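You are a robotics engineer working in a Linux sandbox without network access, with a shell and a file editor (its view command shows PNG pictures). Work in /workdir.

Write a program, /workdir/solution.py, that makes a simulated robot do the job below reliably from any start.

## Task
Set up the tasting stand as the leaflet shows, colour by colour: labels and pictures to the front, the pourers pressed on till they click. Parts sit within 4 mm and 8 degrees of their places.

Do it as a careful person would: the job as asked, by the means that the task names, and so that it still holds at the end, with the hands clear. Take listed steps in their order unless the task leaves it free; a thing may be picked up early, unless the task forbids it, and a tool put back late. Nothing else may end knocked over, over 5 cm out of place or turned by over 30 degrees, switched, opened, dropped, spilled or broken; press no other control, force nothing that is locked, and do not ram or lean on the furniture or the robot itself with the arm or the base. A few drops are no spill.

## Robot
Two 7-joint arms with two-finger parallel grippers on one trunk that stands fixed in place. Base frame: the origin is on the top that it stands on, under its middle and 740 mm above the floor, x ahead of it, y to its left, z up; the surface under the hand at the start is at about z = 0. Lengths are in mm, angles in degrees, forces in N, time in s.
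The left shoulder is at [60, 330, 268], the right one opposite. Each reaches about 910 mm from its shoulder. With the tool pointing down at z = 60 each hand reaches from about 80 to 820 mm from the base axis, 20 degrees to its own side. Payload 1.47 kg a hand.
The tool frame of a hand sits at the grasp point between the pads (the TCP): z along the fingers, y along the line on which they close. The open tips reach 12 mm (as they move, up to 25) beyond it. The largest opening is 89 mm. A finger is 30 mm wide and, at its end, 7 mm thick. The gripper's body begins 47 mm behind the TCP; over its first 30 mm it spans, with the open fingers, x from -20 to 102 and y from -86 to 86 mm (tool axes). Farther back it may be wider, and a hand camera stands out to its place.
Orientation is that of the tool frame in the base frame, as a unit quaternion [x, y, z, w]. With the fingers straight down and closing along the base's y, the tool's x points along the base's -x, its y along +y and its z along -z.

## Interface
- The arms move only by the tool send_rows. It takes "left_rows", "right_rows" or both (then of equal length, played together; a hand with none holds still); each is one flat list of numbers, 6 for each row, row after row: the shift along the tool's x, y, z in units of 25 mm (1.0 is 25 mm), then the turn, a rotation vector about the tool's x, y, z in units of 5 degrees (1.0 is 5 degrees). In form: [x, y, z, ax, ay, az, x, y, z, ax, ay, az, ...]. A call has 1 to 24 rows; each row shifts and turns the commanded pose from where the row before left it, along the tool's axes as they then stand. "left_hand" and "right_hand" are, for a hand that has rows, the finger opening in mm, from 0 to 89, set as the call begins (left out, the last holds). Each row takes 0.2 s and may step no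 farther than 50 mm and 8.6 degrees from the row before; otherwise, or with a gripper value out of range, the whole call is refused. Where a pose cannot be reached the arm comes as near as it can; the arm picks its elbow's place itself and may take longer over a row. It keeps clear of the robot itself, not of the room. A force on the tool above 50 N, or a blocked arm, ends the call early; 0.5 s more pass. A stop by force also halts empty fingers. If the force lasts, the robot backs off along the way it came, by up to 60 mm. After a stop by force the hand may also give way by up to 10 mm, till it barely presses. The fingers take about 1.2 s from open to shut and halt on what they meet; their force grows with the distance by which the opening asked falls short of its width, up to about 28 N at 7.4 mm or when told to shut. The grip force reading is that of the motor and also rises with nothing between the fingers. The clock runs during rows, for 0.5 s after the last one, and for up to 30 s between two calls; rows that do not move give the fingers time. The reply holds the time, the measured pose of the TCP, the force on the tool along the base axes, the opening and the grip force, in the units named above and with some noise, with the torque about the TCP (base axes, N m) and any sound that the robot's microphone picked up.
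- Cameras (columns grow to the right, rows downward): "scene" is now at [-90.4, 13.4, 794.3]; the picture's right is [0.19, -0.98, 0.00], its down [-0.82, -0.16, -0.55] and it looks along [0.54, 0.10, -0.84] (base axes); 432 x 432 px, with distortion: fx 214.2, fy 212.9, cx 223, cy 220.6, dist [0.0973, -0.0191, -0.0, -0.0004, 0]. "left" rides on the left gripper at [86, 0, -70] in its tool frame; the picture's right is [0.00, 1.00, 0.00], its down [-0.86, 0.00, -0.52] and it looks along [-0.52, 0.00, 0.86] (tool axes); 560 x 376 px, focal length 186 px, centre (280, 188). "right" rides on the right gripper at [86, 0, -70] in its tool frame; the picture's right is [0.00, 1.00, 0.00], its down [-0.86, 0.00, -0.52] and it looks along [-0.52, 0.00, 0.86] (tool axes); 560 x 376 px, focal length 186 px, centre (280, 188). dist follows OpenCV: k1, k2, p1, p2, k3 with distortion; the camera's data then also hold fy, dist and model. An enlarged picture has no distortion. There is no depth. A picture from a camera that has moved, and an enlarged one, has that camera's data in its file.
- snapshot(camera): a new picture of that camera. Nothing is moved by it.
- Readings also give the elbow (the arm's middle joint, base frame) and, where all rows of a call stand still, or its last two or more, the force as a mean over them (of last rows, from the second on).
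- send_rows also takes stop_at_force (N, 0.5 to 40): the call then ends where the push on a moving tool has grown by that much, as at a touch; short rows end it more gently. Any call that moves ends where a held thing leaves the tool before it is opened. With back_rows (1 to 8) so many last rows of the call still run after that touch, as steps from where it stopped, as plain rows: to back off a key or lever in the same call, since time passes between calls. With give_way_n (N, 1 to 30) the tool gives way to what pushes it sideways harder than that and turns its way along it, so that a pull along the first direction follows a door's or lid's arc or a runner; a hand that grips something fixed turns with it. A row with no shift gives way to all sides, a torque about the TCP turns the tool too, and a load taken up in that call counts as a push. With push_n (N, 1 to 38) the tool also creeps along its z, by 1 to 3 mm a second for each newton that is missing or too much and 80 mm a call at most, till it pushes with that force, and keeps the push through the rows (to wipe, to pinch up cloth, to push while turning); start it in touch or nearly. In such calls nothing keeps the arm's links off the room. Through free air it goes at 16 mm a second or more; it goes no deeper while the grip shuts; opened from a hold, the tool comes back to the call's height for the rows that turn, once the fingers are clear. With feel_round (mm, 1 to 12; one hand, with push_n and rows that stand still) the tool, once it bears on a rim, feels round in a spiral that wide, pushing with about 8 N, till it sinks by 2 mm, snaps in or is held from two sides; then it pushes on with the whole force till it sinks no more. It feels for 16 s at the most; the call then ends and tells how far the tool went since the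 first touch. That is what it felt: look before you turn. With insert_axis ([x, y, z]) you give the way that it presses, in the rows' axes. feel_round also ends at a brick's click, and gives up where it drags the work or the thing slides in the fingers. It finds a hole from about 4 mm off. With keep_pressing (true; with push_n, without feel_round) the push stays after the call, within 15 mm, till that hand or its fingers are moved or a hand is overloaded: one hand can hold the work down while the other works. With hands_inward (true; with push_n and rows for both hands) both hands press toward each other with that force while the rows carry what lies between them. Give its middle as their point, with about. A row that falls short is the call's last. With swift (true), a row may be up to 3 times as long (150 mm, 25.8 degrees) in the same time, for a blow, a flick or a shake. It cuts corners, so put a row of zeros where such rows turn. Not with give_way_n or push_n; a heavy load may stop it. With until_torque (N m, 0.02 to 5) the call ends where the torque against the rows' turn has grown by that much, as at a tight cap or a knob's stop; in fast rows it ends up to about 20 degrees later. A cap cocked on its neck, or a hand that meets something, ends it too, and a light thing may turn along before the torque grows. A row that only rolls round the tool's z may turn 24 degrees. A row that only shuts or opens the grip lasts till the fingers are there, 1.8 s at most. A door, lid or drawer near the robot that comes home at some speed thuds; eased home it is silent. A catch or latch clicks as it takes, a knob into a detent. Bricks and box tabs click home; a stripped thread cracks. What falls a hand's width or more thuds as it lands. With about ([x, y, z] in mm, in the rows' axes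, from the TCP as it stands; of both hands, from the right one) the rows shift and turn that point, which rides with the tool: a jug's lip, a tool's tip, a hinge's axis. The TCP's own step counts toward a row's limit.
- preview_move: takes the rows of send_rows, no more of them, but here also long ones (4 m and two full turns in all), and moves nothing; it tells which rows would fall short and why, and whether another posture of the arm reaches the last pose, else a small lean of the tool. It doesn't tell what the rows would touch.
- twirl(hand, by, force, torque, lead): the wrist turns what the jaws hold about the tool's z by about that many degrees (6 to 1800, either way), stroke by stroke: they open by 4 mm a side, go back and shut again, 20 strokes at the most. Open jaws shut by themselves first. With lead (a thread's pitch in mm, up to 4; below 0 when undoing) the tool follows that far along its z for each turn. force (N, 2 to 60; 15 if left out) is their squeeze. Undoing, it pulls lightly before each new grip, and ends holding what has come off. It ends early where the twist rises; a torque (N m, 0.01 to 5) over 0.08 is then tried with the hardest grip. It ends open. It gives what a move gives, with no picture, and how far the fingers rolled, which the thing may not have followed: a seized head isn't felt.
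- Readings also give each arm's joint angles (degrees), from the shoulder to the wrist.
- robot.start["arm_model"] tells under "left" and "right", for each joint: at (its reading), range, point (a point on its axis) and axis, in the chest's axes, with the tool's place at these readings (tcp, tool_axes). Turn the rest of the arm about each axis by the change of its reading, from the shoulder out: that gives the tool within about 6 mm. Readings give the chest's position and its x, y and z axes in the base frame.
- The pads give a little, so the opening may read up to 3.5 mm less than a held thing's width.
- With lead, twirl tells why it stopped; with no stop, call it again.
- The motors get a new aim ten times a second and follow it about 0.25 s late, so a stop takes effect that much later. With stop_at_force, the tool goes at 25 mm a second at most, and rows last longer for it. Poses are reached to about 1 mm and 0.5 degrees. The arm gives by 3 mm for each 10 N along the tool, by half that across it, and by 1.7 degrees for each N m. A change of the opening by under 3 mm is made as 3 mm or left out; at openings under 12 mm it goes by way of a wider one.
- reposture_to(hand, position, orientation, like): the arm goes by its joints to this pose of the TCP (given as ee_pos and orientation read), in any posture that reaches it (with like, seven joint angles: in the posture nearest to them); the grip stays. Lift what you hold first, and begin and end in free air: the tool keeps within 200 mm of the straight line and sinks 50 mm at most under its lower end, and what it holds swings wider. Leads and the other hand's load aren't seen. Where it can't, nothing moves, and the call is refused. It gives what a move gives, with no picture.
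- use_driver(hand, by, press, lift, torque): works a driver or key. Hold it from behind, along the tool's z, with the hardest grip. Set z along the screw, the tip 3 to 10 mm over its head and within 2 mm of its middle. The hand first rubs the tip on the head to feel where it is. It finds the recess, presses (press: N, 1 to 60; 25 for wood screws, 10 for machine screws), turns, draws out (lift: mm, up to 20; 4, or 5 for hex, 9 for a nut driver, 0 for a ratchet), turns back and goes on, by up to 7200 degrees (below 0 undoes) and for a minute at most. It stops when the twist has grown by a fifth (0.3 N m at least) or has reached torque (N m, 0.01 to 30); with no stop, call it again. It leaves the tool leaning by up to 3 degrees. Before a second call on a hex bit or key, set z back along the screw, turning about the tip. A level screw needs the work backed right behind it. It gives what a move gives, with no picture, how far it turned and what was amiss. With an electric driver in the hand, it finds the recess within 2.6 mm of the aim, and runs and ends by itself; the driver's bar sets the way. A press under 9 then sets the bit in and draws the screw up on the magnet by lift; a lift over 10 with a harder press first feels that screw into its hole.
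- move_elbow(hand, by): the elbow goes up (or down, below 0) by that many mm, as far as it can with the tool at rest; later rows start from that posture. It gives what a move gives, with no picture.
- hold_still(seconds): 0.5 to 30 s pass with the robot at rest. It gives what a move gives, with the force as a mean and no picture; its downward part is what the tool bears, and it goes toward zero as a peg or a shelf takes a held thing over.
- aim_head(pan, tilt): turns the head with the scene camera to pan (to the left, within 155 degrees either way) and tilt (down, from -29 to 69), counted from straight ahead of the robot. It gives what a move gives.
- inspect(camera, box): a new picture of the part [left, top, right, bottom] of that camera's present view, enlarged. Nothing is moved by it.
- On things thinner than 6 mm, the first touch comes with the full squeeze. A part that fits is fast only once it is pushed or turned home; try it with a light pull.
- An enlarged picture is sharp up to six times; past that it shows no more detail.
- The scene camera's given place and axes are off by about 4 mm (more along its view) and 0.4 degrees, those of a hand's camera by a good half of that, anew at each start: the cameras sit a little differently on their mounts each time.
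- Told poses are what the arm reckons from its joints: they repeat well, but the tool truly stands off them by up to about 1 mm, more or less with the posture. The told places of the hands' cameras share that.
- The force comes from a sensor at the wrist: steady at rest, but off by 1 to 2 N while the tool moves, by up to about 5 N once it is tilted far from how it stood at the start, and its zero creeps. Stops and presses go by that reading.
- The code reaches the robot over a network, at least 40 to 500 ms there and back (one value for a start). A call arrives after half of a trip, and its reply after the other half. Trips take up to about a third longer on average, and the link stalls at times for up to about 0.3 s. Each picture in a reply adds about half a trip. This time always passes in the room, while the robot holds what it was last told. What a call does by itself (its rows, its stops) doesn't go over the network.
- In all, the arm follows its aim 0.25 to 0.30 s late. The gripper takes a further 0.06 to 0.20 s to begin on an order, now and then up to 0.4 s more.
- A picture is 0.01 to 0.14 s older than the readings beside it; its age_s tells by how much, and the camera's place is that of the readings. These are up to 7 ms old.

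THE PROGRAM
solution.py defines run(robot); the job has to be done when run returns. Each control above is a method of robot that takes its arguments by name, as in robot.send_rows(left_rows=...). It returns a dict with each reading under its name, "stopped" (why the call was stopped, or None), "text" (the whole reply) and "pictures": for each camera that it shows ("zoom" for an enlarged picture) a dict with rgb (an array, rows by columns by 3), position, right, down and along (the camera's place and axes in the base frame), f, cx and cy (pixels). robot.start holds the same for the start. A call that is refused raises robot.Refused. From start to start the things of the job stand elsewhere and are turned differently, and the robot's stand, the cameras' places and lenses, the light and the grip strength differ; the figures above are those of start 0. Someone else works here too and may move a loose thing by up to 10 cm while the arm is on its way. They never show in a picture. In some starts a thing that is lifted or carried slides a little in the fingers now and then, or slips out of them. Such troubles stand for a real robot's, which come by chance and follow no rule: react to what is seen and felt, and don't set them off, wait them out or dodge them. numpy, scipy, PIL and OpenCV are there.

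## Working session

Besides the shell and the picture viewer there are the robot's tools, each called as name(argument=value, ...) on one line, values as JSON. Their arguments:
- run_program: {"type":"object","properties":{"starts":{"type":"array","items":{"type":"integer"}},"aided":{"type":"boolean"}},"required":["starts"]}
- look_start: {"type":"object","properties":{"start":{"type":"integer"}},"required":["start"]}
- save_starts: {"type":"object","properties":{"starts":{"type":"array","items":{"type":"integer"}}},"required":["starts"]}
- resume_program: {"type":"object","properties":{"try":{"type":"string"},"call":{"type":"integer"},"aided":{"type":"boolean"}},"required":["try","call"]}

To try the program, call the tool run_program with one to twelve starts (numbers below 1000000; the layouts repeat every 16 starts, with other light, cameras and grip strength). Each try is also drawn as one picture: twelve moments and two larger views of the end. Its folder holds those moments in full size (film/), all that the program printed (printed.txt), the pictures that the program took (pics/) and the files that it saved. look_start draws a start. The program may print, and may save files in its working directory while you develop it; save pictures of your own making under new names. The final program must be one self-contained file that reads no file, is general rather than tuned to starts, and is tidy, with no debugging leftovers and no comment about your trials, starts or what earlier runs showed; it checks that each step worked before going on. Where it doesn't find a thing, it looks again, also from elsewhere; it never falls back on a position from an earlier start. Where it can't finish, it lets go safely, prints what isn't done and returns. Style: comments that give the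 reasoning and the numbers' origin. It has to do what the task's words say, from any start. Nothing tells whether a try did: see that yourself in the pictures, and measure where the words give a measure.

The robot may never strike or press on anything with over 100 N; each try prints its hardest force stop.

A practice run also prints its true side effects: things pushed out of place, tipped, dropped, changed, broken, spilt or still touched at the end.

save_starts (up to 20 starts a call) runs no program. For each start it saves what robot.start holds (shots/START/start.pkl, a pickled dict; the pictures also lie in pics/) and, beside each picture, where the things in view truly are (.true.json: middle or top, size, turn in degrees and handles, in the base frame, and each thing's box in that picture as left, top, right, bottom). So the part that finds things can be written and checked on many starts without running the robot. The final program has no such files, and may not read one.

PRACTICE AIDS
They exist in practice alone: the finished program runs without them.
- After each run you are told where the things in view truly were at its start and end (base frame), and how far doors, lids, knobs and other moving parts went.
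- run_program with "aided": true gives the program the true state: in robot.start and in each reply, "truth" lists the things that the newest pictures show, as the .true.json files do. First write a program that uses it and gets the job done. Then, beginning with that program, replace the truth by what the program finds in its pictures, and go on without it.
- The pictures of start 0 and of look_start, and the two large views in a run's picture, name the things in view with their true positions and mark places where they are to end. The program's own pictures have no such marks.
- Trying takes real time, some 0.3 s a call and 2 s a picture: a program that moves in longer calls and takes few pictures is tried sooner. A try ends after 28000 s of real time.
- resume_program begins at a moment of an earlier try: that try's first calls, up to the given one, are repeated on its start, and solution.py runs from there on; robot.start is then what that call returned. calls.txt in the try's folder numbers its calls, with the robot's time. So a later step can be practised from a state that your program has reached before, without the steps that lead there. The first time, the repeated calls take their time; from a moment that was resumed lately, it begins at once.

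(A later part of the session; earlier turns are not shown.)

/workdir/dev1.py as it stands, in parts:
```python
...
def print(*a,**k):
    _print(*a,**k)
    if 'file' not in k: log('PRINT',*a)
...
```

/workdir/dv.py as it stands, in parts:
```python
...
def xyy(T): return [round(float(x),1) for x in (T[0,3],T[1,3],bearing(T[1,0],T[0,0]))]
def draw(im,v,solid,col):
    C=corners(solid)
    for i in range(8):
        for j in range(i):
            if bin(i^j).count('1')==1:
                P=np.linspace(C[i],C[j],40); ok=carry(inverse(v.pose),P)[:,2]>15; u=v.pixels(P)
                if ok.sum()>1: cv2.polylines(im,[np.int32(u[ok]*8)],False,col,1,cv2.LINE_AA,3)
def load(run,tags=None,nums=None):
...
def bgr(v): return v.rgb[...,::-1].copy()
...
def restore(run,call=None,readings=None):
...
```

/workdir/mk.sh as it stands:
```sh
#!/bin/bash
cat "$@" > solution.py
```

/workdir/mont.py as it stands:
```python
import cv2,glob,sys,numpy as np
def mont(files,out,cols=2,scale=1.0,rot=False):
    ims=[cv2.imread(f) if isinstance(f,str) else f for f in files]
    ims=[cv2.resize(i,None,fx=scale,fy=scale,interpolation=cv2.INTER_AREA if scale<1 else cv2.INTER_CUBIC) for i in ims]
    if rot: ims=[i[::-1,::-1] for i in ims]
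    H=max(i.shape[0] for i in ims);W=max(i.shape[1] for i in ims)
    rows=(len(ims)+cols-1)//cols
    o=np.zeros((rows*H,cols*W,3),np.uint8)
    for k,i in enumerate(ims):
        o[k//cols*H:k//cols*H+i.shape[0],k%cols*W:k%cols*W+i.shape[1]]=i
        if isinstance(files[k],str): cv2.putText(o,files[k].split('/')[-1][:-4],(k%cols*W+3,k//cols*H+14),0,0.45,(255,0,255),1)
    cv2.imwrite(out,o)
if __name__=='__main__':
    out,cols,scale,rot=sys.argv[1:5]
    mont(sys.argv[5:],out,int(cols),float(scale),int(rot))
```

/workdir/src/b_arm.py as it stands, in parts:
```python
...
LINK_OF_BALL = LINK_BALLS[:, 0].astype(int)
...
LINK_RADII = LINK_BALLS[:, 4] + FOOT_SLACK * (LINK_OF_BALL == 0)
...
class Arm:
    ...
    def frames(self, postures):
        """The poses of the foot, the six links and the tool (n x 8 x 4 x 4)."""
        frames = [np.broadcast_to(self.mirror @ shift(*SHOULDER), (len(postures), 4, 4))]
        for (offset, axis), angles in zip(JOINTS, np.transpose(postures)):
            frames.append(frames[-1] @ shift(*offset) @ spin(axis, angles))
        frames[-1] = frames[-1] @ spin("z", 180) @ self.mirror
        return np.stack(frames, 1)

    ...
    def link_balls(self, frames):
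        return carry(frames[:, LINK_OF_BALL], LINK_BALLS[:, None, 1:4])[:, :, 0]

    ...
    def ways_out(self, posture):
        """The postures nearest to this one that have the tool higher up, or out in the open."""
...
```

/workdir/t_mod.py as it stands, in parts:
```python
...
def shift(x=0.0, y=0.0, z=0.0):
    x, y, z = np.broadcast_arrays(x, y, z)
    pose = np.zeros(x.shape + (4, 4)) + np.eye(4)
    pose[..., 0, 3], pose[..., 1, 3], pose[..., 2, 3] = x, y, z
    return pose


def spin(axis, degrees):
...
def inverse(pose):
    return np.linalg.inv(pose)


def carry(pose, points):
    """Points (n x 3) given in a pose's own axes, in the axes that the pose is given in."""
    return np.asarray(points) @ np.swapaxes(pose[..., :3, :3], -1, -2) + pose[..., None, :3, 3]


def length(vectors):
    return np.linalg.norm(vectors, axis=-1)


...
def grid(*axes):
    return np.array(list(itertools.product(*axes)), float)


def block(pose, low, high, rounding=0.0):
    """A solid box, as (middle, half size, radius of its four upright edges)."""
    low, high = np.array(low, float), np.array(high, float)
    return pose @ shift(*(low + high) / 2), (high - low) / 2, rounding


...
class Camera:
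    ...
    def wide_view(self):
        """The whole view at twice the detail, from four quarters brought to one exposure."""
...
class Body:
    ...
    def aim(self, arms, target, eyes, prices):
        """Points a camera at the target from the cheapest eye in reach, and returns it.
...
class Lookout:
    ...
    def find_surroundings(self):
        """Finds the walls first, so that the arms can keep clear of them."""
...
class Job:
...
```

```bash
cd /workdir && python ov.py 022_start6 022_start11 022_start13 | cut -c1-200; cut -c1-200 runs/022_start2/log.txt
```

```text
## 022_start6
    room [695.0,-459.3,5.3] guess [730.1,-480.9,7.6]
    survey stand 0.76 room [705.6,-454.1,5.6]
    found [0.67,0.8,0.69,0.65,0.82,0.76,0.69,0.65,0.73,0.72,0.72,0.7,0.69,0.67,0.52,0.66]
orange bottle call 141 view 39 cpu 94
    REFUSED reposture_to was refused: it found no way there; nothing moved left [-48. 4. 2. 164. -21. -33. 6.]
orange bottle call 163 view 44 cpu 96
    188 322.3 stopped in row 2 (left hand): it sank and bears again,or is held from two sides; the commanded pose is now the measured one
    felt
blue bottle call 211 view 57 cpu 101
    REFUSED reposture_to was refused: it found no way there; nothing moved left [-29. -11. -3. 167. -4. -21. 1.]
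black pourer call 263 view 71 cpu 106
    285 481.5 stopped in row 2 (left hand): it sank and bears again,or is held from two sides; the commanded pose is now the measured one
    felt
black pourer call 301 view 80 cpu 109
    323 537.2 stopped in row 2 (left hand): it sank and bears again,or is held from two sides; the commanded pose is now the measured one
    felt
black pourer call 332 view 89 cpu 112
     plan left cost 7.6 w 28 open 46 tilt 90 tcp [-18. -5. 17.] goal [266. 234. 126.] lean 0
    felt
black pourer call 386 view 100 cpu 120
     plan right cost 6.8 w 28 open 46 tilt 30 tcp [-16. 4. 19.] goal [356. 43. 126.] lean 0
    REFUSED reposture_to was refused: it found no way there; nothing moved right [ 18. -17. 31. 145. 44. 27. 125.]
    REFUSED reposture_to was refused: it found no way there; nothing moved right [ 18. -17. 31. 145. 44. 27. 125.]
    REFUSED reposture_to was refused: it found no way there; nothing moved right [ 34. -6. 21. 144. 62. 5. 94.]
blue cup call 517 view 133 cpu 144
     plan left cost 7.8 w 50 open 68 tilt 90 tcp [-14. -23. 25.] goal [398. 624. 18.] lean 85
yellow tile call 566 view 147 cpu 150
    REFUSED reposture_to was refused: it found no way there; nothing moved left [ 105. -44. -29. 164. 151. -51. -146.]
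    REFUSED reposture_to was refused: it found no way there; nothing moved left [ 94. -38. -23. 157. 115. -24. -120.]
    felt
blue tile call 638 view 169 cpu 159
    PRINT The tasting stand is set up.
  min: -F -35 -32 study 0.46 0.5 hover 0.51 0.55 stand 0.72 0.75 -short -20.2 -12.0 placed 0.61 0.62 inspect 0.51 0.56 neck 0.57 0.58 header 0.053 0.082
## 022_start11
    room [717.3,-544.6,3.0] guess [718.8,-540.5,2.5]
    survey stand 0.77 room [713.5,-543.1,2.6]
    found [0.72,0.74,0.72,0.74,0.72,0.72,0.71,0.7,0.66,0.72,0.73,0.91,0.77,0.69,0.49,0.77]
yellow bottle call 76 view 20 cpu 76
     held err [0.8 0.5 3.6] tilt 0/0 yaw -104/-104
green bottle call 99 view 28 cpu 79
    gone [(0.13,'blue bottle'),(0.31,'green bottle'),(0.5,'yellow bottle')] 5
orange bottle call 145 view 42 cpu 83
     plan left cost 5.1 w 36 open 54 tilt 60 tcp [-15. 0. 42.] goal [489. 528. 0.] lean 0
    REFUSED reposture_to was refused: it found no way there; nothing moved left [-26. 17. 6. 146. 22. -30. -9.]
black pourer call 206 view 58 cpu 92
    228 368.7 stopped in row 2 (left hand): it sank and bears again,or is held from two sides; the commanded pose is now the measured one
    felt
blue cup call 464 view 121 cpu 129
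     plan left cost 5.8 w 39 open 57 tilt 60 tcp [-16. 4. 42.] goal [311. -56. 30.] lean 0
blue tile call 567 view 153 cpu 140
    PRINT The tasting stand is set up.
  min: -F -32 -29 study 0.47 0.55 hover 0.6 0.61 stand 0.73 0.75 -short -11.5 -2.1 placed 0.58 0.59 inspect 0.58 0.59 neck 0.57 0.59 header 0.059 0.078
## 022_start13
    room [759.3,-428.6,9.4] guess [744.5,-488.1,9.2]
    survey stand 0.74 room [755.2,-430.1,8.8]
    found [0.69,0.69,0.73,0.72,0.74,0.74,0.72,0.71,0.86,0.7,0.73,0.75,0.76,0.64,0.61,0.77]
orange bottle call 156 view 43 cpu 84
     held err [ 1.6 2.1 -3.3] tilt 89/89 yaw 12/-30
black pourer call 364 view 88 cpu 111
    387 699.3 stopped in row 2 (left hand): it sank and bears again,or is held from two sides; the commanded pose is now the measured one
    felt
yellow cup call 475 view 120 cpu 137
     plan left cost 6.7 w 39 open 57 tilt 60 tcp [-16. 4. 42.] goal [348. 3. 30.] lean 0
    489 897.7 stopped (left hand): the held thing left the tool; the commanded pose is now the measured one
    PRINT the yellow cup has slipped out of the fingers
    PRINT the left arm was stopped: stopped (left hand): the held thing left the tool; the commanded pose is now the measured one
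yellow cup call 543 view 132 cpu 143
    PRINT no hand can get at the yellow cup
yellow cup call 550 view 134 cpu 148
    PRINT no hand can get at the yellow cup
yellow cup call 558 view 136 cpu 154
    PRINT no hand can get at the yellow cup
yellow cup call 566 view 138 cpu 160
    PRINT no hand can get at the yellow cup
yellow cup call 574 view 140 cpu 166
    PRINT no hand can get at the yellow cup
yellow cup call 582 view 142 cpu 171
    PRINT no hand can get at the yellow cup
yellow cup call 590 view 144 cpu 177
    PRINT no hand can get at the yellow cup
yellow cup call 598 view 146 cpu 183
    PRINT no hand can get at the yellow cup
yellow cup call 606 view 148 cpu 189
    PRINT no hand can get at the yellow cup
blue tile call 703 view 176 cpu 202
    felt
    felt
    PRINT Not done: yellow cup
  min: -F -29 -28 study 0.47 0.51 hover 0.63 0.65 stand 0.72 0.76 -short -12.4 -4.0 placed 0.63 0.63 inspect 0.53 0.54 neck 0.57 0.57 header 0.055 0.081
view 1 find_surroundings 
view 2 find_surroundings 
1 7.0 reposture_to right [496.1, -272.5, 420.6] F [0.3, 0.8, -0.1] w 88.7 0.0 [2, -25, -2, 119, 18, 63, 139] dq 1 
view 3 find_surroundings 
the left arm has no clear way
the left arm has no clear way
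the left arm has no clear way
3 20.5 reposture_to right [497.0, -485.6, 387.3] F [0.6, 0.2, -0.5] w 88.7 0.1 [-10, -26, -14, 128, 18, 47, 134] dq 1 
REFUSED reposture_to was refused: it found no way there; nothing moved right [ 26. -66.  13. 133.  -9.  66. 112.]
4 22.6 reposture_to right [429.9, -273.8, 471.1] F [0.5, 0.6, -0.8] w 88.7 0.0 [8, -46, -1, 131, 4, 57, 123] dq 0 
5 25.1 reposture_to right [284.5, -171.8, 523.8] F [0.8, 0.5, -1.1] w 88.7 0.0 [52, -62, 5, 132, -30, 74, 131] dq 27 
REFUSED reposture_to was refused: it found no way there; nothing moved right [  62. -105.   39.  138.  -36.   85.   90.]
6 26.6 reposture_to right [138.4, -181.0, 559.7] F [0.5, 0.9, -1.1] w 88.7 0.1 [84, -65, 25, 131, -50, 101, 128] dq 41 
7 32.9 reposture_to right [26.9, -276.0, 576.4] F [0.1, 2.5, -2.3] w 88.7 0.1 [58, -67, 49, 120, 130, -92, -66] dq 177 
8 34.9 reposture_to right [-26.9, -19.7, 724.5] F [-1.5, 6.5, -2.1] w 88.7 0.0 [85, -44, 36, 131, 68, -48, -8] dq 34 
9 38.2 reposture_to right [188.8, -17.4, 355.1] F [0.4, 1.6, -1.5] w 88.7 0.0 [56, -61, 29, 158, -28, 45, 119] dq 0 
view 4 find_surroundings 
room [964.3, -391.8, 32.0] guess [978.0, -352.5, 36.3]
11 40.0 reposture_to right [68.2, -64.0, 617.5] F [-0.4, 3.9, -2.0] w 88.7 0.1 [76, -74, 18, 140, -38, 45, 132] dq 4 
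12 42.2 reposture_to right [35.9, -311.8, 789.4] F [-0.7, 4.5, -2.2] w 88.7 0.2 [83, -81, 18, 108, -42, 71, 118] dq 4 
13 44.7 reposture_to right [196.5, -202.9, 896.3] F [0.2, 2.7, -1.9] w 88.7 0.0 [39, -44, 10, 75, -23, 69, 105] dq 2 
14 46.5 reposture_to right [448.0, -399.6, 929.0] F [0.6, 0.9, -2.1] w 88.7 0.1 [-9, -8, -1, 41, 0, 66, 90] dq 1 
15 48.3 reposture_to left [160.2, -119.6, 565.3] F [0.2, 0.1, 0.2] w 88.7 0.0 [49, -9, 25, 76, 2, 91, -136] dq 1 
16 50.1 reposture_to left [260.0, 199.3, 775.6] F [0.4, -0.1, 0.3] w 88.7 0.0 [22, -22, 34, 55, -46, 115, -136] dq 2 
17 52.2 reposture_to left [70.2, 115.7, 512.9] F [0.2, -0.3, -0.2] w 88.7 0.0 [39, -41, 16, 99, 18, 122, -107] dq 1 
18 53.9 reposture_to left [70.6, 114.6, 343.3] F [-0.2, -0.2, -0.1] w 88.7 0.0 [44, -57, 19, 137, 21, 100, -111] dq 1 
view 5 look_over_table 
24 57.0 reposture_to left [301.4, 199.1, 342.2] F [0.0, -0.1, -0.3] w 88.7 0.0 [17, -42, 7, 134, 6, 86, -36] dq 0 
view 6 look_over_table 
30 59.4 reposture_to left [107.0, 41.9, 334.3] F [0.0, -0.1, -0.3] w 88.7 0.0 [37, -38, 21, 130, 27, 94, -63] dq 1 
view 7 look_over_table 
36 63.4 reposture_to left [79.9, -88.6, 427.4] F [0.1, -0.2, -0.4] w 88.7 0.0 [47, -42, 17, 136, 60, 61, -63] dq 46 stopped (left hand): the arm was blocked (forearm on something outside); the command
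PRINT the left arm was stopped: stopped (left hand): the arm was blocked (forearm on something outside); the commanded pose is now the measured one
37 64.6 send_rows left [79.9, -88.6, 427.2] F [0.2, -0.2, -0.3] w 88.7 0.0 [47, -42, 17, 136, 60, 61, -63] {} 
      off [ 0.   0.  -0.2]
38 67.0 reposture_to left [234.9, -171.8, 551.4] F [0.4, 0.2, -0.2] w 88.7 0.1 [8, -10, 50, 82, 24, 75, -101] dq 1 
39 68.8 reposture_to left [421.6, -99.6, 794.9] F [0.0, 0.5, 0.0] w 88.7 0.0 [48, 8, 2, 42, 0, 65, -63] dq 2 
PRINT Not done: yellow bottle, orange bottle, green bottle, blue bottle, black pourer, black pourer, black pourer, black pourer, yellow cup, orange cup, green cup, blue cup, yellow tile, orange tile, 
```

View /workdir/runs/022_start2/film.png

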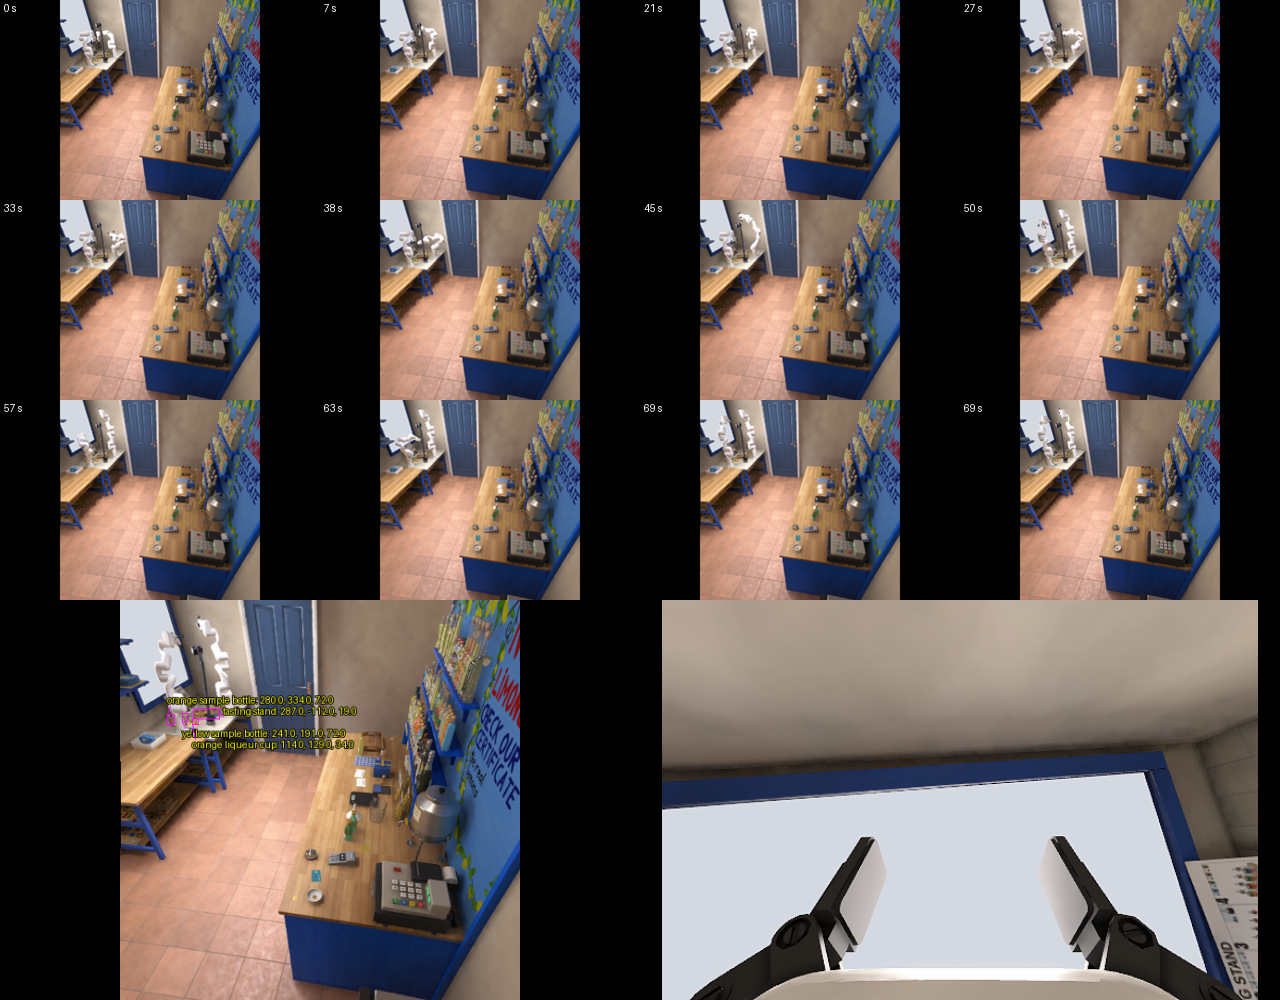

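```bash
cd /workdir && export OMP_NUM_THREADS=1 && cat > t.py <<'E'
from dv import *
np.set_printoptions(suppress=True,precision=0,linewidth=200)
job=restore('021_start4'); room=shift(964.3,-391.8)@spin('z',32)
c=pickle.load(open('cal.pkl','rb'))[2]; print(xyy(c['room'])); room=c['room']
for q in ([47,-42,17,136,60,61,-63],[44,-57,19,137,21,100,-111],[37,-38,21,130,27,94,-63]):
    B=job.left.link_balls(job.left.frames([q]))[0]
    print(q); print(np.c_[LINK_OF_BALL,carry(inverse(room),B),B,LINK_RADII][7:20].T)
print(pickle.load(open('shots/2/start.pkl','rb'))['left_joint angles'])
E
python t.py; grep -h "dq [0-9][0-9]" runs/02[12]*/log.txt runs/016*/log.txt | sed 's/F \[[^]]*\]//' | cut -c1-130; grep -n "reposture" runs/022_start2/calls.txt | cut -c1-330 | sed -n '3,8p;19,20p'; ls runs/022_start2/film
```

```text
[964.4, -367.7, 33.3]
[47, -42, 17, 136, 60, 61, -63]
[[   2.    2.    2.    2.    3.    3.    4.    4.    4.    4.    4.    4.    4.]
 [-454. -455. -386. -393. -399. -426. -415. -348. -356. -369. -434. -436. -438.]
 [1107. 1145. 1157. 1198. 1231. 1238. 1234. 1230. 1177. 1124. 1128. 1068. 1018.]
 [ 313.  355.  355.  402.  439.  502.  519.  533.  568.  598.  586.  580.  576.]
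 [ -22.  -45.    7.  -22.  -45.  -72.  -59.   -2.   21.   39.  -17.   14.   40.]
 [ 308.  340.  387.  418.  443.  433.  436.  469.  420.  369.  337.  286.  243.]
 [ 313.  355.  355.  402.  439.  502.  519.  533.  568.  598.  586.  580.  576.]
 [  42.   47.   50.   46.   47.   52.   48.   44.   42.   44.   46.   45.   45.]]
[44, -57, 19, 137, 21, 100, -111]
[[   2.    2.    2.    2.    3.    3.    4.    4.    4.    4.    4.    4.    4.]
 [-457. -463. -394. -406. -415. -448. -438. -372. -382. -396. -459. -460. -460.]
 [1112. 1160. 1175. 1227. 1268. 1289. 1289. 1292. 1248. 1203. 1201. 1142. 1092.]
 [ 301.  332.  332.  366.  393.  451.  469.  488.  534.  575.  557.  565.  572.]
 [ -28.  -59.  -11.  -49.  -79. -118. -109.  -56.  -40.  -27.  -79.  -46.  -19.]
 [ 311.  348.  398.  435.  464.  464.  470.  507.  466.  421.  384.  334.  293.]
 [ 301.  332.  332.  366.  393.  451.  469.  488.  534.  575.  557.  565.  572.]
 [  42.   47.   50.   46.   47.   52.   48.   44.   42.   44.   46.   45.   45.]]
[37, -38, 21, 130, 27, 94, -63]
[[   2.    2.    2.    2.    3.    3.    4.    4.    4.    4.    4.    4.    4.]
 [-456. -463. -397. -410. -421. -450. -438. -372. -376. -384. -449. -445. -441.]
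 [1089. 1124. 1147. 1184. 1213. 1212. 1207. 1210. 1157. 1104. 1101. 1041.  992.]
 [ 315.  360.  360.  410.  449.  512.  529.  544.  580.  612.  597.  593.  590.]
 [ -15.  -40.    2.  -29.  -53.  -77.  -65.  -11.   15.   37.  -15.   21.   51.]
 [ 292.  317.  373.  397.  415.  398.  400.  439.  393.  344.  306.  259.  219.]
 [ 315.  360.  360.  410.  449.  512.  529.  544.  580.  612.  597.  593.  590.]
 [  42.   47.   50.   46.   47.   52.   48.   44.   42.   44.   46.   45.   45.]]
[46.3, 5.9, 3.8, 91.7, -0.4, 82.4, -129.9]
5 15.5 reposture_to right [342.3, -217.1, 397.4]  w 88.8 0.1 [-32, -78, 23, 148, 48, 76, -141] dq 10 
10 23.9 reposture_to right [475.5, 127.8, 606.9]  w 88.8 0.1 [6, 39, 85, 37, -26, 87, -116] dq 32 
71 130.0 reposture_to right [322.9, 75.2, 162.3]  w 88.8 0.2 [42, 5, 20, 124, -18, 50, -93] dq 10 
75 136.4 reposture_to right [336.2, 38.6, 202.5]  w 88.8 0.1 [35, 1, 14, 121, 9, 60, -41] dq 23 
171 338.6 reposture_to left [514.5, 422.9, 280.7]  w 36.0 24.7 [-12, -2, 0, 111, 0, 72, 77] dq 10 
534 1007.2 reposture_to right [263.8, 155.7, 441.8]  w 38.8 27.7 [45, -1, -3, 133, -62, -59, -23] dq 12 
2 6.9 reposture_to left [414.3, 298.9, 648.3]  w 88.7 0.0 [-49, -46, 17, 101, -139, -46, 68] dq 125 
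2 7.8 reposture_to left [414.1, 298.0, 648.5]  w 88.8 0.1 [-49, -46, 17, 101, -139, -46, 68] dq 125 
1 2.8 reposture_to left [572.2, 151.3, 629.2]  w 88.9 0.0 [30, -3, -10, 70, -1, 72, -110] dq 12 
204 326.9 reposture_to left [518.0, 360.1, 123.3]  w 88.9 0.1 [-10, -2, 5, 145, 45, 20, -21] dq 19 
398 675.7 reposture_to right [462.3, -259.4, 111.3]  w 45.6 0.1 [-1, 2, 14, 134, -8, 50, 140] dq 12 
521 892.4 reposture_to left [443.8, 404.3, 106.9]  w 57.8 0.0 [2, 1, -14, 136, 3, 51, 15] dq 11 
602 1052.5 reposture_to left [133.2, 227.5, 427.3]  w 39.5 27.5 [-53, 46, 109, 123, 26, 139, -150] dq 23 
732 1277.6 reposture_to left [588.4, 138.1, 573.0]  w 17.9 0.1 [32, 3, -9, 69, -8, 76, -42] dq 11 
2 7.5 reposture_to left [414.3, 298.8, 648.5]  w 88.8 0.1 [-42, -44, 18, 100, -149, -43, 76] dq 133 
2 8.2 reposture_to left [414.3, 297.9, 648.2]  w 88.8 0.1 [-42, -44, 18, 99, -149, -43, 76] dq 133 
65 97.8 reposture_to right [325.3, 19.7, 158.4]  w 88.9 0.0 [35, -2, 18, 132, 1, 48, -1] dq 18 
476 875.0 reposture_to left [357.5, 539.8, 104.7]  w 49.0 0.0 [-17, 1, -11, 137, -16, 57, 19] dq 14 
5 25.1 reposture_to right [284.5, -171.8, 523.8]  w 88.7 0.0 [52, -62, 5, 132, -30, 74, 131] dq 27 
6 26.6 reposture_to right [138.4, -181.0, 559.7]  w 88.7 0.1 [84, -65, 25, 131, -50, 101, 128] dq 41 
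7 32.9 reposture_to right [26.9, -276.0, 576.4]  w 88.7 0.1 [58, -67, 49, 120, 130, -92, -66] dq 177 
8 34.9 reposture_to right [-26.9, -19.7, 724.5]  w 88.7 0.0 [85, -44, 36, 131, 68, -48, -8] dq 34 
36 63.4 reposture_to left [79.9, -88.6, 427.4]  w 88.7 0.0 [47, -42, 17, 136, 60, 61, -63] dq 46 stopped (left hand): the arm was 
165 285.0 reposture_to left [211.0, 517.9, 730.8]  w 44.8 0.0 [-58, -53, -11, 152, -30, -62, 77] dq 49 
212 361.3 reposture_to left [434.2, 546.2, 144.1]  w 45.2 0.0 [-59, 1, 29, 130, 0, 52, 20] dq 14 
243 413.5 reposture_to left [444.5, 560.9, 172.3]  w 53.5 0.1 [-95, 1, 61, 126, 9, 55, -100] dq 16 
363 618.6 reposture_to left [413.8, 298.2, 649.0]  w 36.8 0.1 [-42, -45, 18, 100, -150, -43, 77] dq 133 
422 720.5 reposture_to right [355.0, 43.7, 239.3]  w 15.5 0.1 [41, 1, 11, 114, 0, 65, -17] dq 11 
493 848.1 reposture_to right [518.9, 49.7, 568.6]  w 48.8 0.1 [4, -1, 37, 81, -5, 57, -124] dq 10 
1 2.6 reposture_to left [571.8, 151.6, 630.2]  w 88.9 0.0 [30, -3, -10, 70, -1, 73, -110] dq 12 
147 241.4 reposture_to right [636.4, -100.1, 605.1]  w 88.9 0.1 [6, 5, 14, 71, 8, 58, 59] dq 11 
170 278.6 reposture_to right [612.7, -114.9, 567.3]  w 45.2 0.0 [32, 1, -10, 78, 0, 61, -103] dq 12 
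179 294.8 reposture_to left [499.1, 411.2, 96.1]  w 53.6 0.1 [-4, 2, -8, 144, 40, 23, -22] dq 10 
222 366.1 reposture_to left [476.9, 410.9, 154.2]  w 44.8 0.1 [-11, -1, -2, 130, 4, 54, -7] dq 17 
570 815.3 reposture_to right [586.3, -249.9, 532.0]  w 45.6 0.0 [12, 0, 4, 76, -17, 81, 23] dq 18 
602 852.0 reposture_to left [593.0, 82.7, 635.8]  w 88.5 0.0 [12, -2, 17, 76, -16, 56, -56] dq 13 
753 1052.0 reposture_to left [571.7, 112.9, 528.8]  w 48.3 0.0 [32, -4, -7, 85, -5, 66, -22] dq 11 
965 1421.3 reposture_to left [593.9, 129.3, 568.5]  w 17.9 0.0 [29, 5, -6, 67, -7, 77, -40] dq 10 
182 334.7 reposture_to left [438.2, 540.8, 118.0]  w 36.8 24.5 [-48, 2, 21, 167, 4, -33, -2] dq 16 
572 1091.1 reposture_to right [560.4, -58.9, 751.6]  w 48.0 0.0 [9, 5, 21, 51, 0, 65, -37] dq 13 
698 1314.7 reposture_to right [507.8, -87.9, 862.8]  w 56.8 0.1 [10, 1, 16, 45, 10, 59, -36] dq 11 
806 1542.2 reposture_to right [559.3, -55.7, 784.6]  w 56.8 0.1 [30, 6, -7, 48, 16, 61, -36] dq 11 
861 1663.4 reposture_to left [551.6, 44.0, 765.9]  w 48.0 0.1 [10, 2, 24, 56, -7, 58, 43] dq 16 
955 1820.8 reposture_to left [536.0, 183.2, 619.5]  w 18.0 0.0 [43, 2, -25, 58, -2, 92, -66] dq 18 
277 433.2 reposture_to left [419.9, 562.4, 83.8]  w 36.5 25.0 [2, 0, -31, 157, 22, -2, 76] dq 11 
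700 1050.4 reposture_to left [591.9, 143.4, 568.5]  w 18.1 0.0 [36, 2, -14, 70, -7, 75, -43] dq 13 
4:4 22.6 s reposture_to
5:5 25.1 s reposture_to
6:6 26.6 s reposture_to
7:7 32.9 s reposture_to
8:8 34.9 s reposture_to
9:9 38.2 s reposture_to
36:36 63.4 s reposture_to
38:38 67.0 s reposture_to
00_0s.png
01_7s.png
02_21s.png
03_27s.png
04_33s.png
05_38s.png
06_45s.png
07_50s.png
08_57s.png
09_63s.png
10_69s.png
11_69s.png
```

```bash
cd /workdir && export OMP_NUM_THREADS=1 && grep -c "dq 1[0-9][0-9]" runs/02[12]*/log.txt runs/016*/log.txt | tr '\n' ' '; cat > t.py <<'E'
from dv import *
np.set_printoptions(suppress=True,precision=0,linewidth=200)
job=restore('021_start4')
c=pickle.load(open('cal.pkl','rb'))[2]; room=c['room']
for q in ([46.3, 5.9, 3.8, 91.7, -0.4, 82.4, -129.9],[49, -9, 25, 76, 2, 91, -136],[48,8,2,42,0,65,-63],[39, -41, 16, 99, 18, 122, -107],[47,-42,17,136,60,61,-63]):
    B=job.left.link_balls(job.left.frames([q]))[0]
    print(q); print(carry(inverse(room),B)[12:20].T)
V=load('022_start2')
ims=[]
for v in V:
    im=v.rgb.copy(); draw(im,v,block(room,(-275,1160,380),(0,1800,900)),(255,0,0)); draw(im,v,block(room,(-796,0,-1),(0,1199,0)),(0,255,0)); ims.append(cv2.resize(im,(560,376),interpolation=cv2.INTER_AREA))
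mont([ims[i] for i in (0,3,4,5,6,2)],'v/a.png',2,1)
E
python t.py
```

```text
runs/021_start11/log.txt:0 runs/021_start12/log.txt:0 runs/021_start13/log.txt:1 runs/021_start14/log.txt:1 runs/021_start2/log.txt:0 runs/021_start4/log.txt:0 runs/021_start6/log.txt:1 runs/021_start7/log.txt:1 runs/022_start11/log.txt:0 runs/022_start13/log.txt:0 runs/022_start2/log.txt:1 runs/022_start6/log.txt:1 runs/016_start4/log.txt:0 runs/016_start7/log.txt:0 runs/016_start8/log.txt:0 [46.3, 5.9, 3.8, 91.7, -0.4, 82.4, -129.9]
[[-378. -361. -294. -285. -283. -348. -342. -336.]
 [1010.  998. 1006.  952.  897.  890.  831.  781.]
 [ 547.  554.  554.  587.  617.  617.  609.  603.]]
[49, -9, 25, 76, 2, 91, -136]
[[-405. -395. -330. -341. -357. -420. -438. -453.]
 [1090. 1076. 1056. 1026.  998. 1017.  964.  920.]
 [ 554.  565.  569.  625.  678.  674.  696.  715.]]
[48, 8, 2, 42, 0, 65, -63]
[[-377. -361. -293. -289. -291. -357. -351. -347.]
 [ 999.  988.  996.  983.  969.  961.  915.  877.]
 [ 545.  551.  551.  613.  674.  674.  713.  745.]]
[39, -41, 16, 99, 18, 122, -107]
[[-446. -433. -367. -374. -386. -450. -451. -451.]
 [1225. 1222. 1229. 1205. 1180. 1174. 1122. 1079.]
 [ 506.  522.  535.  594.  650.  638.  668.  693.]]
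[47, -42, 17, 136, 60, 61, -63]
[[-426. -415. -348. -356. -369. -434. -436. -438.]
 [1238. 1234. 1230. 1177. 1124. 1128. 1068. 1018.]
 [ 502.  519.  533.  568.  598.  586.  580.  576.]]
```

View /workdir/v/a.png

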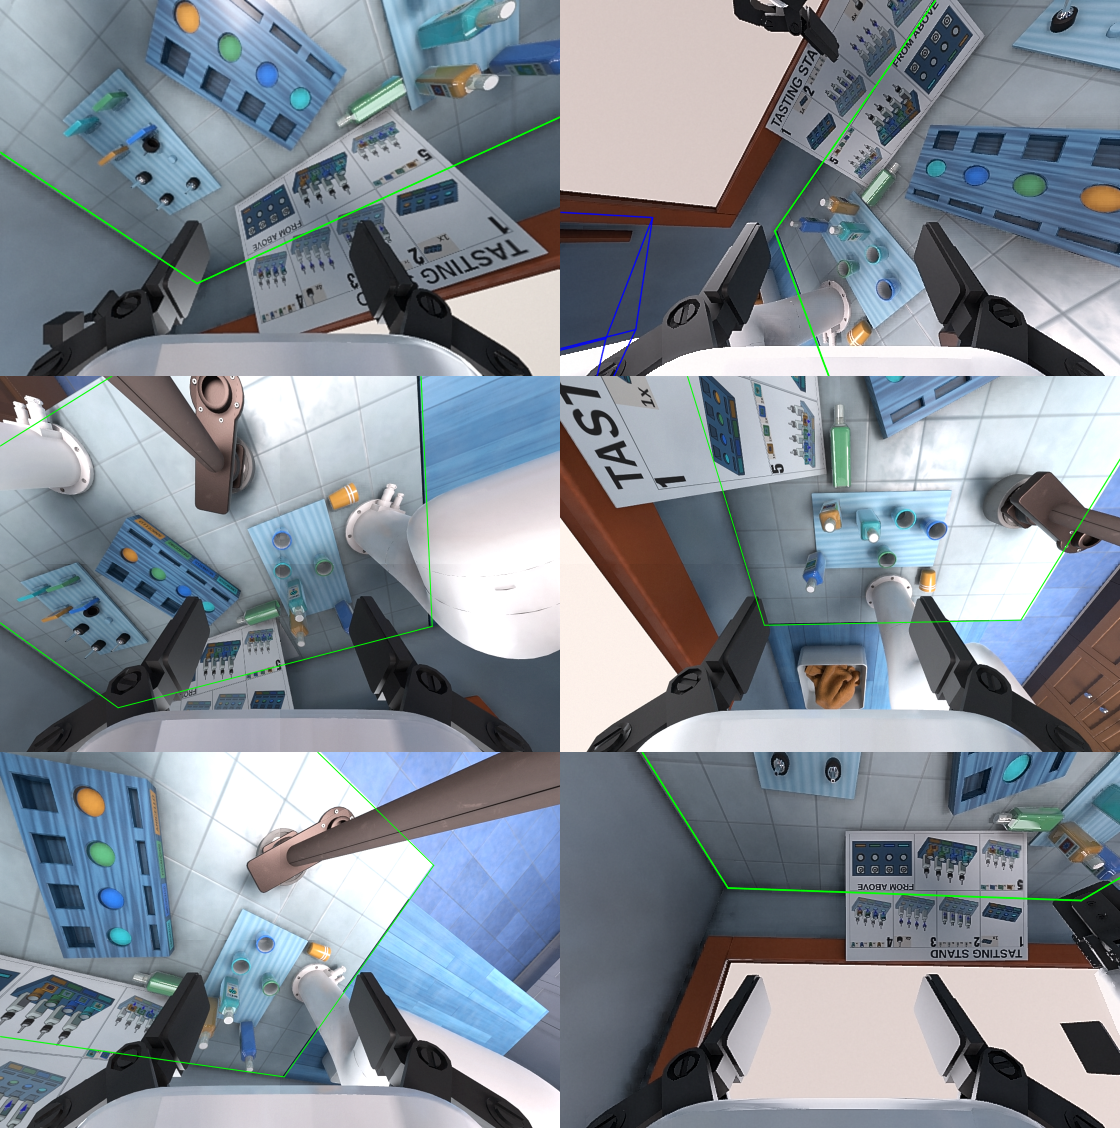

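```bash
cd /workdir && cat > e5.py <<'E'

def run(robot):
    job=Job(robot); world,body=job.world,job.body
    job.lookout.find_surroundings()
    for eye,target in (((-300,800,560),(-250,1300,560)),((-450,850,700),(-150,1300,650)),((-650,1000,560),(-150,1250,560)),((-680,1150,450),(-100,1200,450)),((-400,450,600),(-450,0,600)),((-400,450,650),(0,100,800))):
        eye,target=carry(world.room,[eye,target]); eyes=eye+grid((-40,0,40),(-40,0,40),(-40,0,40))
        try: body.aim(body.arms,target,eyes,length(eyes-eye)/30).wide_view()
        except Setback as e: print(e)
E
./mk.sh t_mod.py dev0.py dev1.py e5.py; grep -h -B3 "dq 1[0-9][0-9]" runs/022_start6/log.txt runs/021_start7/log.txt | cut -c1-170
```

```text
360 611.2 reposture_to left [280.5, 244.1, 323.4] F [0.1, 0.3, -0.7] w 36.8 0.1 [-81, 16, 71, 125, 34, 125, -141] dq 1 
361 612.7 reposture_to left [319.2, 281.1, 207.7] F [0.1, 0.2, -0.1] w 36.8 0.1 [-62, -3, 55, 127, 18, 100, -120] dq 1 
362 614.1 reposture_to left [411.2, 350.8, 247.0] F [0.2, 0.1, 0.1] w 36.8 0.0 [-38, -20, 36, 129, 2, 76, -98] dq 2 
363 618.6 reposture_to left [413.8, 298.2, 649.0] F [-0.3, -0.2, -0.7] w 36.8 0.1 [-42, -45, 18, 100, -150, -43, 77] dq 133 
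--
view 1 find_surroundings 
view 2 find_surroundings 
1 2.9 reposture_to left [421.8, 86.4, 339.8] F [-0.3, 0.0, 0.1] w 88.8 0.0 [28, -8, 5, 108, 1, 81, -147] dq 6 
2 8.2 reposture_to left [414.3, 297.9, 648.2] F [0.0, -0.6, -0.9] w 88.8 0.1 [-42, -44, 18, 99, -149, -43, 76] dq 133 
```

run_program(starts=[11], aided=true)

```text
start 11: the program ran to its end; ended at 46 s after 47 calls; force stops 0; side effects: none; picture: runs/023_start11/film.png
truly, at the start (base frame, mm): tasting stand middle [343.0, 45.0, 19.0], turned -104.0 degrees; yellow sample bottle middle [404.0, 385.0, 72.0], turned -89.0 degrees; yellow liqueur cup middle [460.0, 366.0, 34.0], turned -94.0 degrees; orange sample bottle middle [493.0, 536.0, 18.0], turned 89.0 degrees; orange liqueur cup middle [205.0, 310.0, 34.0], turned -56.0 degrees; orange picture tile middle [251.0, -202.0, 30.0], turned -85.0 degrees; green sample bottle middle [379.0, 274.0, 72.0], turned -18.0 degrees; green liqueur cup middle [303.0, 388.0, 34.0], turned -87.0 degrees; blue sample bottle middle [448.0, 305.0, 72.0], turned -87.0 degrees; blue liqueur cup middle [151.0, 424.0, 18.0], turned 144.0 degrees; blue picture tile middle [259.0, -292.0, 30.0], turned -85.0 degrees; black pourer middle [390.0, -190.0, 36.0], turned -85.0 degrees; black pourer middle [398.0, -279.0, 36.0], turned -85.0 degrees; black pourer middle [321.0, -196.0, 36.0], turned -85.0 degrees; black pourer middle [329.0, -286.0, 36.0], turned -85.0 degrees; leaflet middle [587.0, 24.0, 133.0], turned -88.0 degrees
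truly, at the end (base frame, mm): tasting stand middle [343.0, 45.0, 19.0], turned -104.0 degrees; yellow sample bottle middle [404.0, 385.0, 72.0], turned -89.0 degrees; orange sample bottle middle [493.0, 536.0, 18.0], turned 89.0 degrees; green sample bottle middle [379.0, 274.0, 72.0], turned -18.0 degrees; blue sample bottle middle [448.0, 305.0, 72.0], turned -87.0 degrees; blue liqueur cup middle [151.0, 424.0, 18.0], turned 144.0 degrees
```

```bash
cd /workdir && export OMP_NUM_THREADS=1 && grep -h -A2 "dq 1[0-9][0-9]" runs/022_start6/log.txt | cut -c1-170; grep -v "^view" runs/023_start11/log.txt | cut -c1-150; cat > t.py <<'E'
from dv import *
np.set_printoptions(suppress=True,precision=0,linewidth=200)
job=restore('021_start4'); a=job.left
for q1 in(-10,10):
  for s in a.ways_out(np.array([q1,-8,0,42,0,65,-90.])): print(s,a.frames([s])[0,7,:3,3])
st=pickle.load(open('shots/2/start.pkl','rb')); m=st['arm_model']['left']; print([j['range'] for j in m['joints']] if 'joints' in m else m)
room=shift(713.5,-543.1)@spin('z',2.6)
V=load('023_start11')[4:]
ims=[]
for v in V:
    im=bgr(v); 
    for lo,hi in (((-275,1160,380),(0,1800,900)),((-38,44,204),(0,1150,1200)),((-1000,0,-500),(-890,150,900))): draw(im,v,block(room,lo,hi),(0,0,255))
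    ims.append(cv2.resize(im,(700,470),interpolation=cv2.INTER_AREA)); print(carry(inverse(room),[v.eye]))
mont(ims,'v/a.png',2,1)
E
python t.py
```

```text
363 618.6 reposture_to left [413.8, 298.2, 649.0] F [-0.3, -0.2, -0.7] w 36.8 0.1 [-42, -45, 18, 100, -150, -43, 77] dq 133 
364 621.2 reposture_to left [351.1, 341.7, 1036.0] F [-0.5, 0.0, -1.0] w 36.8 0.1 [-25, -26, 8, 71, -76, 11, -6] dq 1 
365 624.0 reposture_to left [448.2, 398.5, 929.2] F [-0.3, -0.2, -0.7] w 36.8 0.1 [-7, -8, -2, 42, -1, 65, -90] dq 3 
1 6.8 reposture_to right [344.4, -259.3, 398.2] F [0.0, 0.0, 0.1] w 88.9 0.2 [-17, -69, 10, 149, 34, 68, -143] dq 4 
3 9.0 reposture_to left [347.0, 164.5, 419.9] F [-0.2, 1.0, -0.2] w 88.9 0.0 [33, -45, 6, 132, -14, 72, -138] dq 0 
room [717.0, -542.8, 3.3] guess [718.8, -540.5, 2.5]
5 12.3 reposture_to right [448.7, -399.4, 928.2] F [-0.1, 0.4, -0.3] w 88.9 0.0 [-11, -8, 1, 42, 0, 65, -90] dq 1 
6 14.6 reposture_to left [344.7, 331.9, 614.1] F [1.1, 0.5, -1.8] w 88.9 0.0 [-8, -31, 36, 106, -59, 109, -64] dq 0 
12 17.9 reposture_to left [267.5, 363.8, 753.3] F [0.2, 1.2, -1.4] w 88.9 0.1 [-29, -47, 24, 87, -33, 90, -140] dq 2 
REFUSED reposture_to was refused: it found no way there; nothing moved left [-42. -96.  -8. 133.   0.  68. 140.]
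18 22.5 reposture_to left [170.3, 414.4, 689.7] F [0.0, 1.4, -1.1] w 88.9 0.0 [-35, -72, 8, 110, -16, 79, 0] dq 0 
19 26.1 reposture_to left [106.0, 436.9, 613.3] F [-0.1, 1.9, -0.6] w 88.9 0.1 [-44, -96, -9, 134, 2, 68, 138] dq 2 
25 29.1 reposture_to left [62.4, 579.5, 512.0] F [-0.5, 3.2, -0.8] w 88.9 0.0 [-81, -43, -39, 124, 48, 104, 87] dq 49 
REFUSED reposture_to was refused: it found no way there; nothing moved left [-53. -68. -19.  96.  89. 145.  71.]
31 32.4 reposture_to left [133.6, 360.9, 678.7] F [-0.9, 3.3, 0.0] w 88.9 0.1 [-68, -54, -29, 110, 69, 126, 78] dq 2 
32 33.8 reposture_to left [22.0, 97.1, 672.0] F [-0.1, 2.6, -0.4] w 88.9 0.0 [-49, -69, -18, 96, 85, 142, 70] dq 4 
33 35.6 reposture_to left [266.6, 110.0, 764.2] F [0.0, 3.0, -0.4] w 88.9 0.2 [-4, -39, 0, 93, 70, 92, 96] dq 2 
34 37.5 reposture_to left [286.7, -208.4, 660.9] F [1.0, 2.2, -0.2] w 88.9 0.0 [35, -9, 20, 89, 58, 46, 122] dq 2 
40 44.8 reposture_to left [369.7, -137.6, 726.3] F [-0.1, 4.1, -0.4] w 88.9 0.0 [25, -17, 24, 102, -30, 3, -114] dq 4 
[  0. -57.   6. 134. -29.  26. -57.] [414. 298. 649.]
[ 13. -69.  25. 170. -69.  27.   8.] [380. 198. 368.]
[ 16. -55.   0. 135. -18.  20. -72.] [414. 230. 649.]
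[   6.  -66.    9.  164. -133.   -2.   51.] [380. 198. 368.]
{'at': [46.27, 5.9, 3.84, 91.74, -0.39, 82.4, -129.86], 'range': [[-175.0, 175.0], [-116.0, 118.0], [-175.0, 175.0], [-3.0, 181.0], [-175.0, 175.0], [-95.0, 178.0], [-175.0, 175.0]], 'point': [[60.0, 330.0, 0.0], [60.0, 330.0, 0.0], [80.8, 308.2, 291.5], [114.3, 268.2, 286.1], [338.8, 0.0, 317.5], [338.8, 0.0, 317.5], [387.5, -58.4, 220.5]], 'axis': [[0.0, 0.0, -1.0], [0.7226, 0.6912, 0.0], [-0.071, 0.0743, -0.9947], [0.7671, 0.6415, -0.0069], [-0.6351, 0.761, 0.1326], [0.7677, 0.6408, -0.0002], [0.0004, -0.0001, 1.0]], 'slides': [False, False, False, False, False, False, False], 'tcp': [387.4, -58.3, 70.7], 'tool_axes': [[-1.0, 0.0001, 0.0004], [0.0001, 1.0, 0.0001], [-0.0004, 0.0001, -1.0]]}
[[-306.  796.  560.]]
[[-458.  844.  701.]]
[[-659.  992.  560.]]
[[-691. 1142.  451.]]
[[-402.  446.  600.]]
[[-402.  445.  650.]]
```

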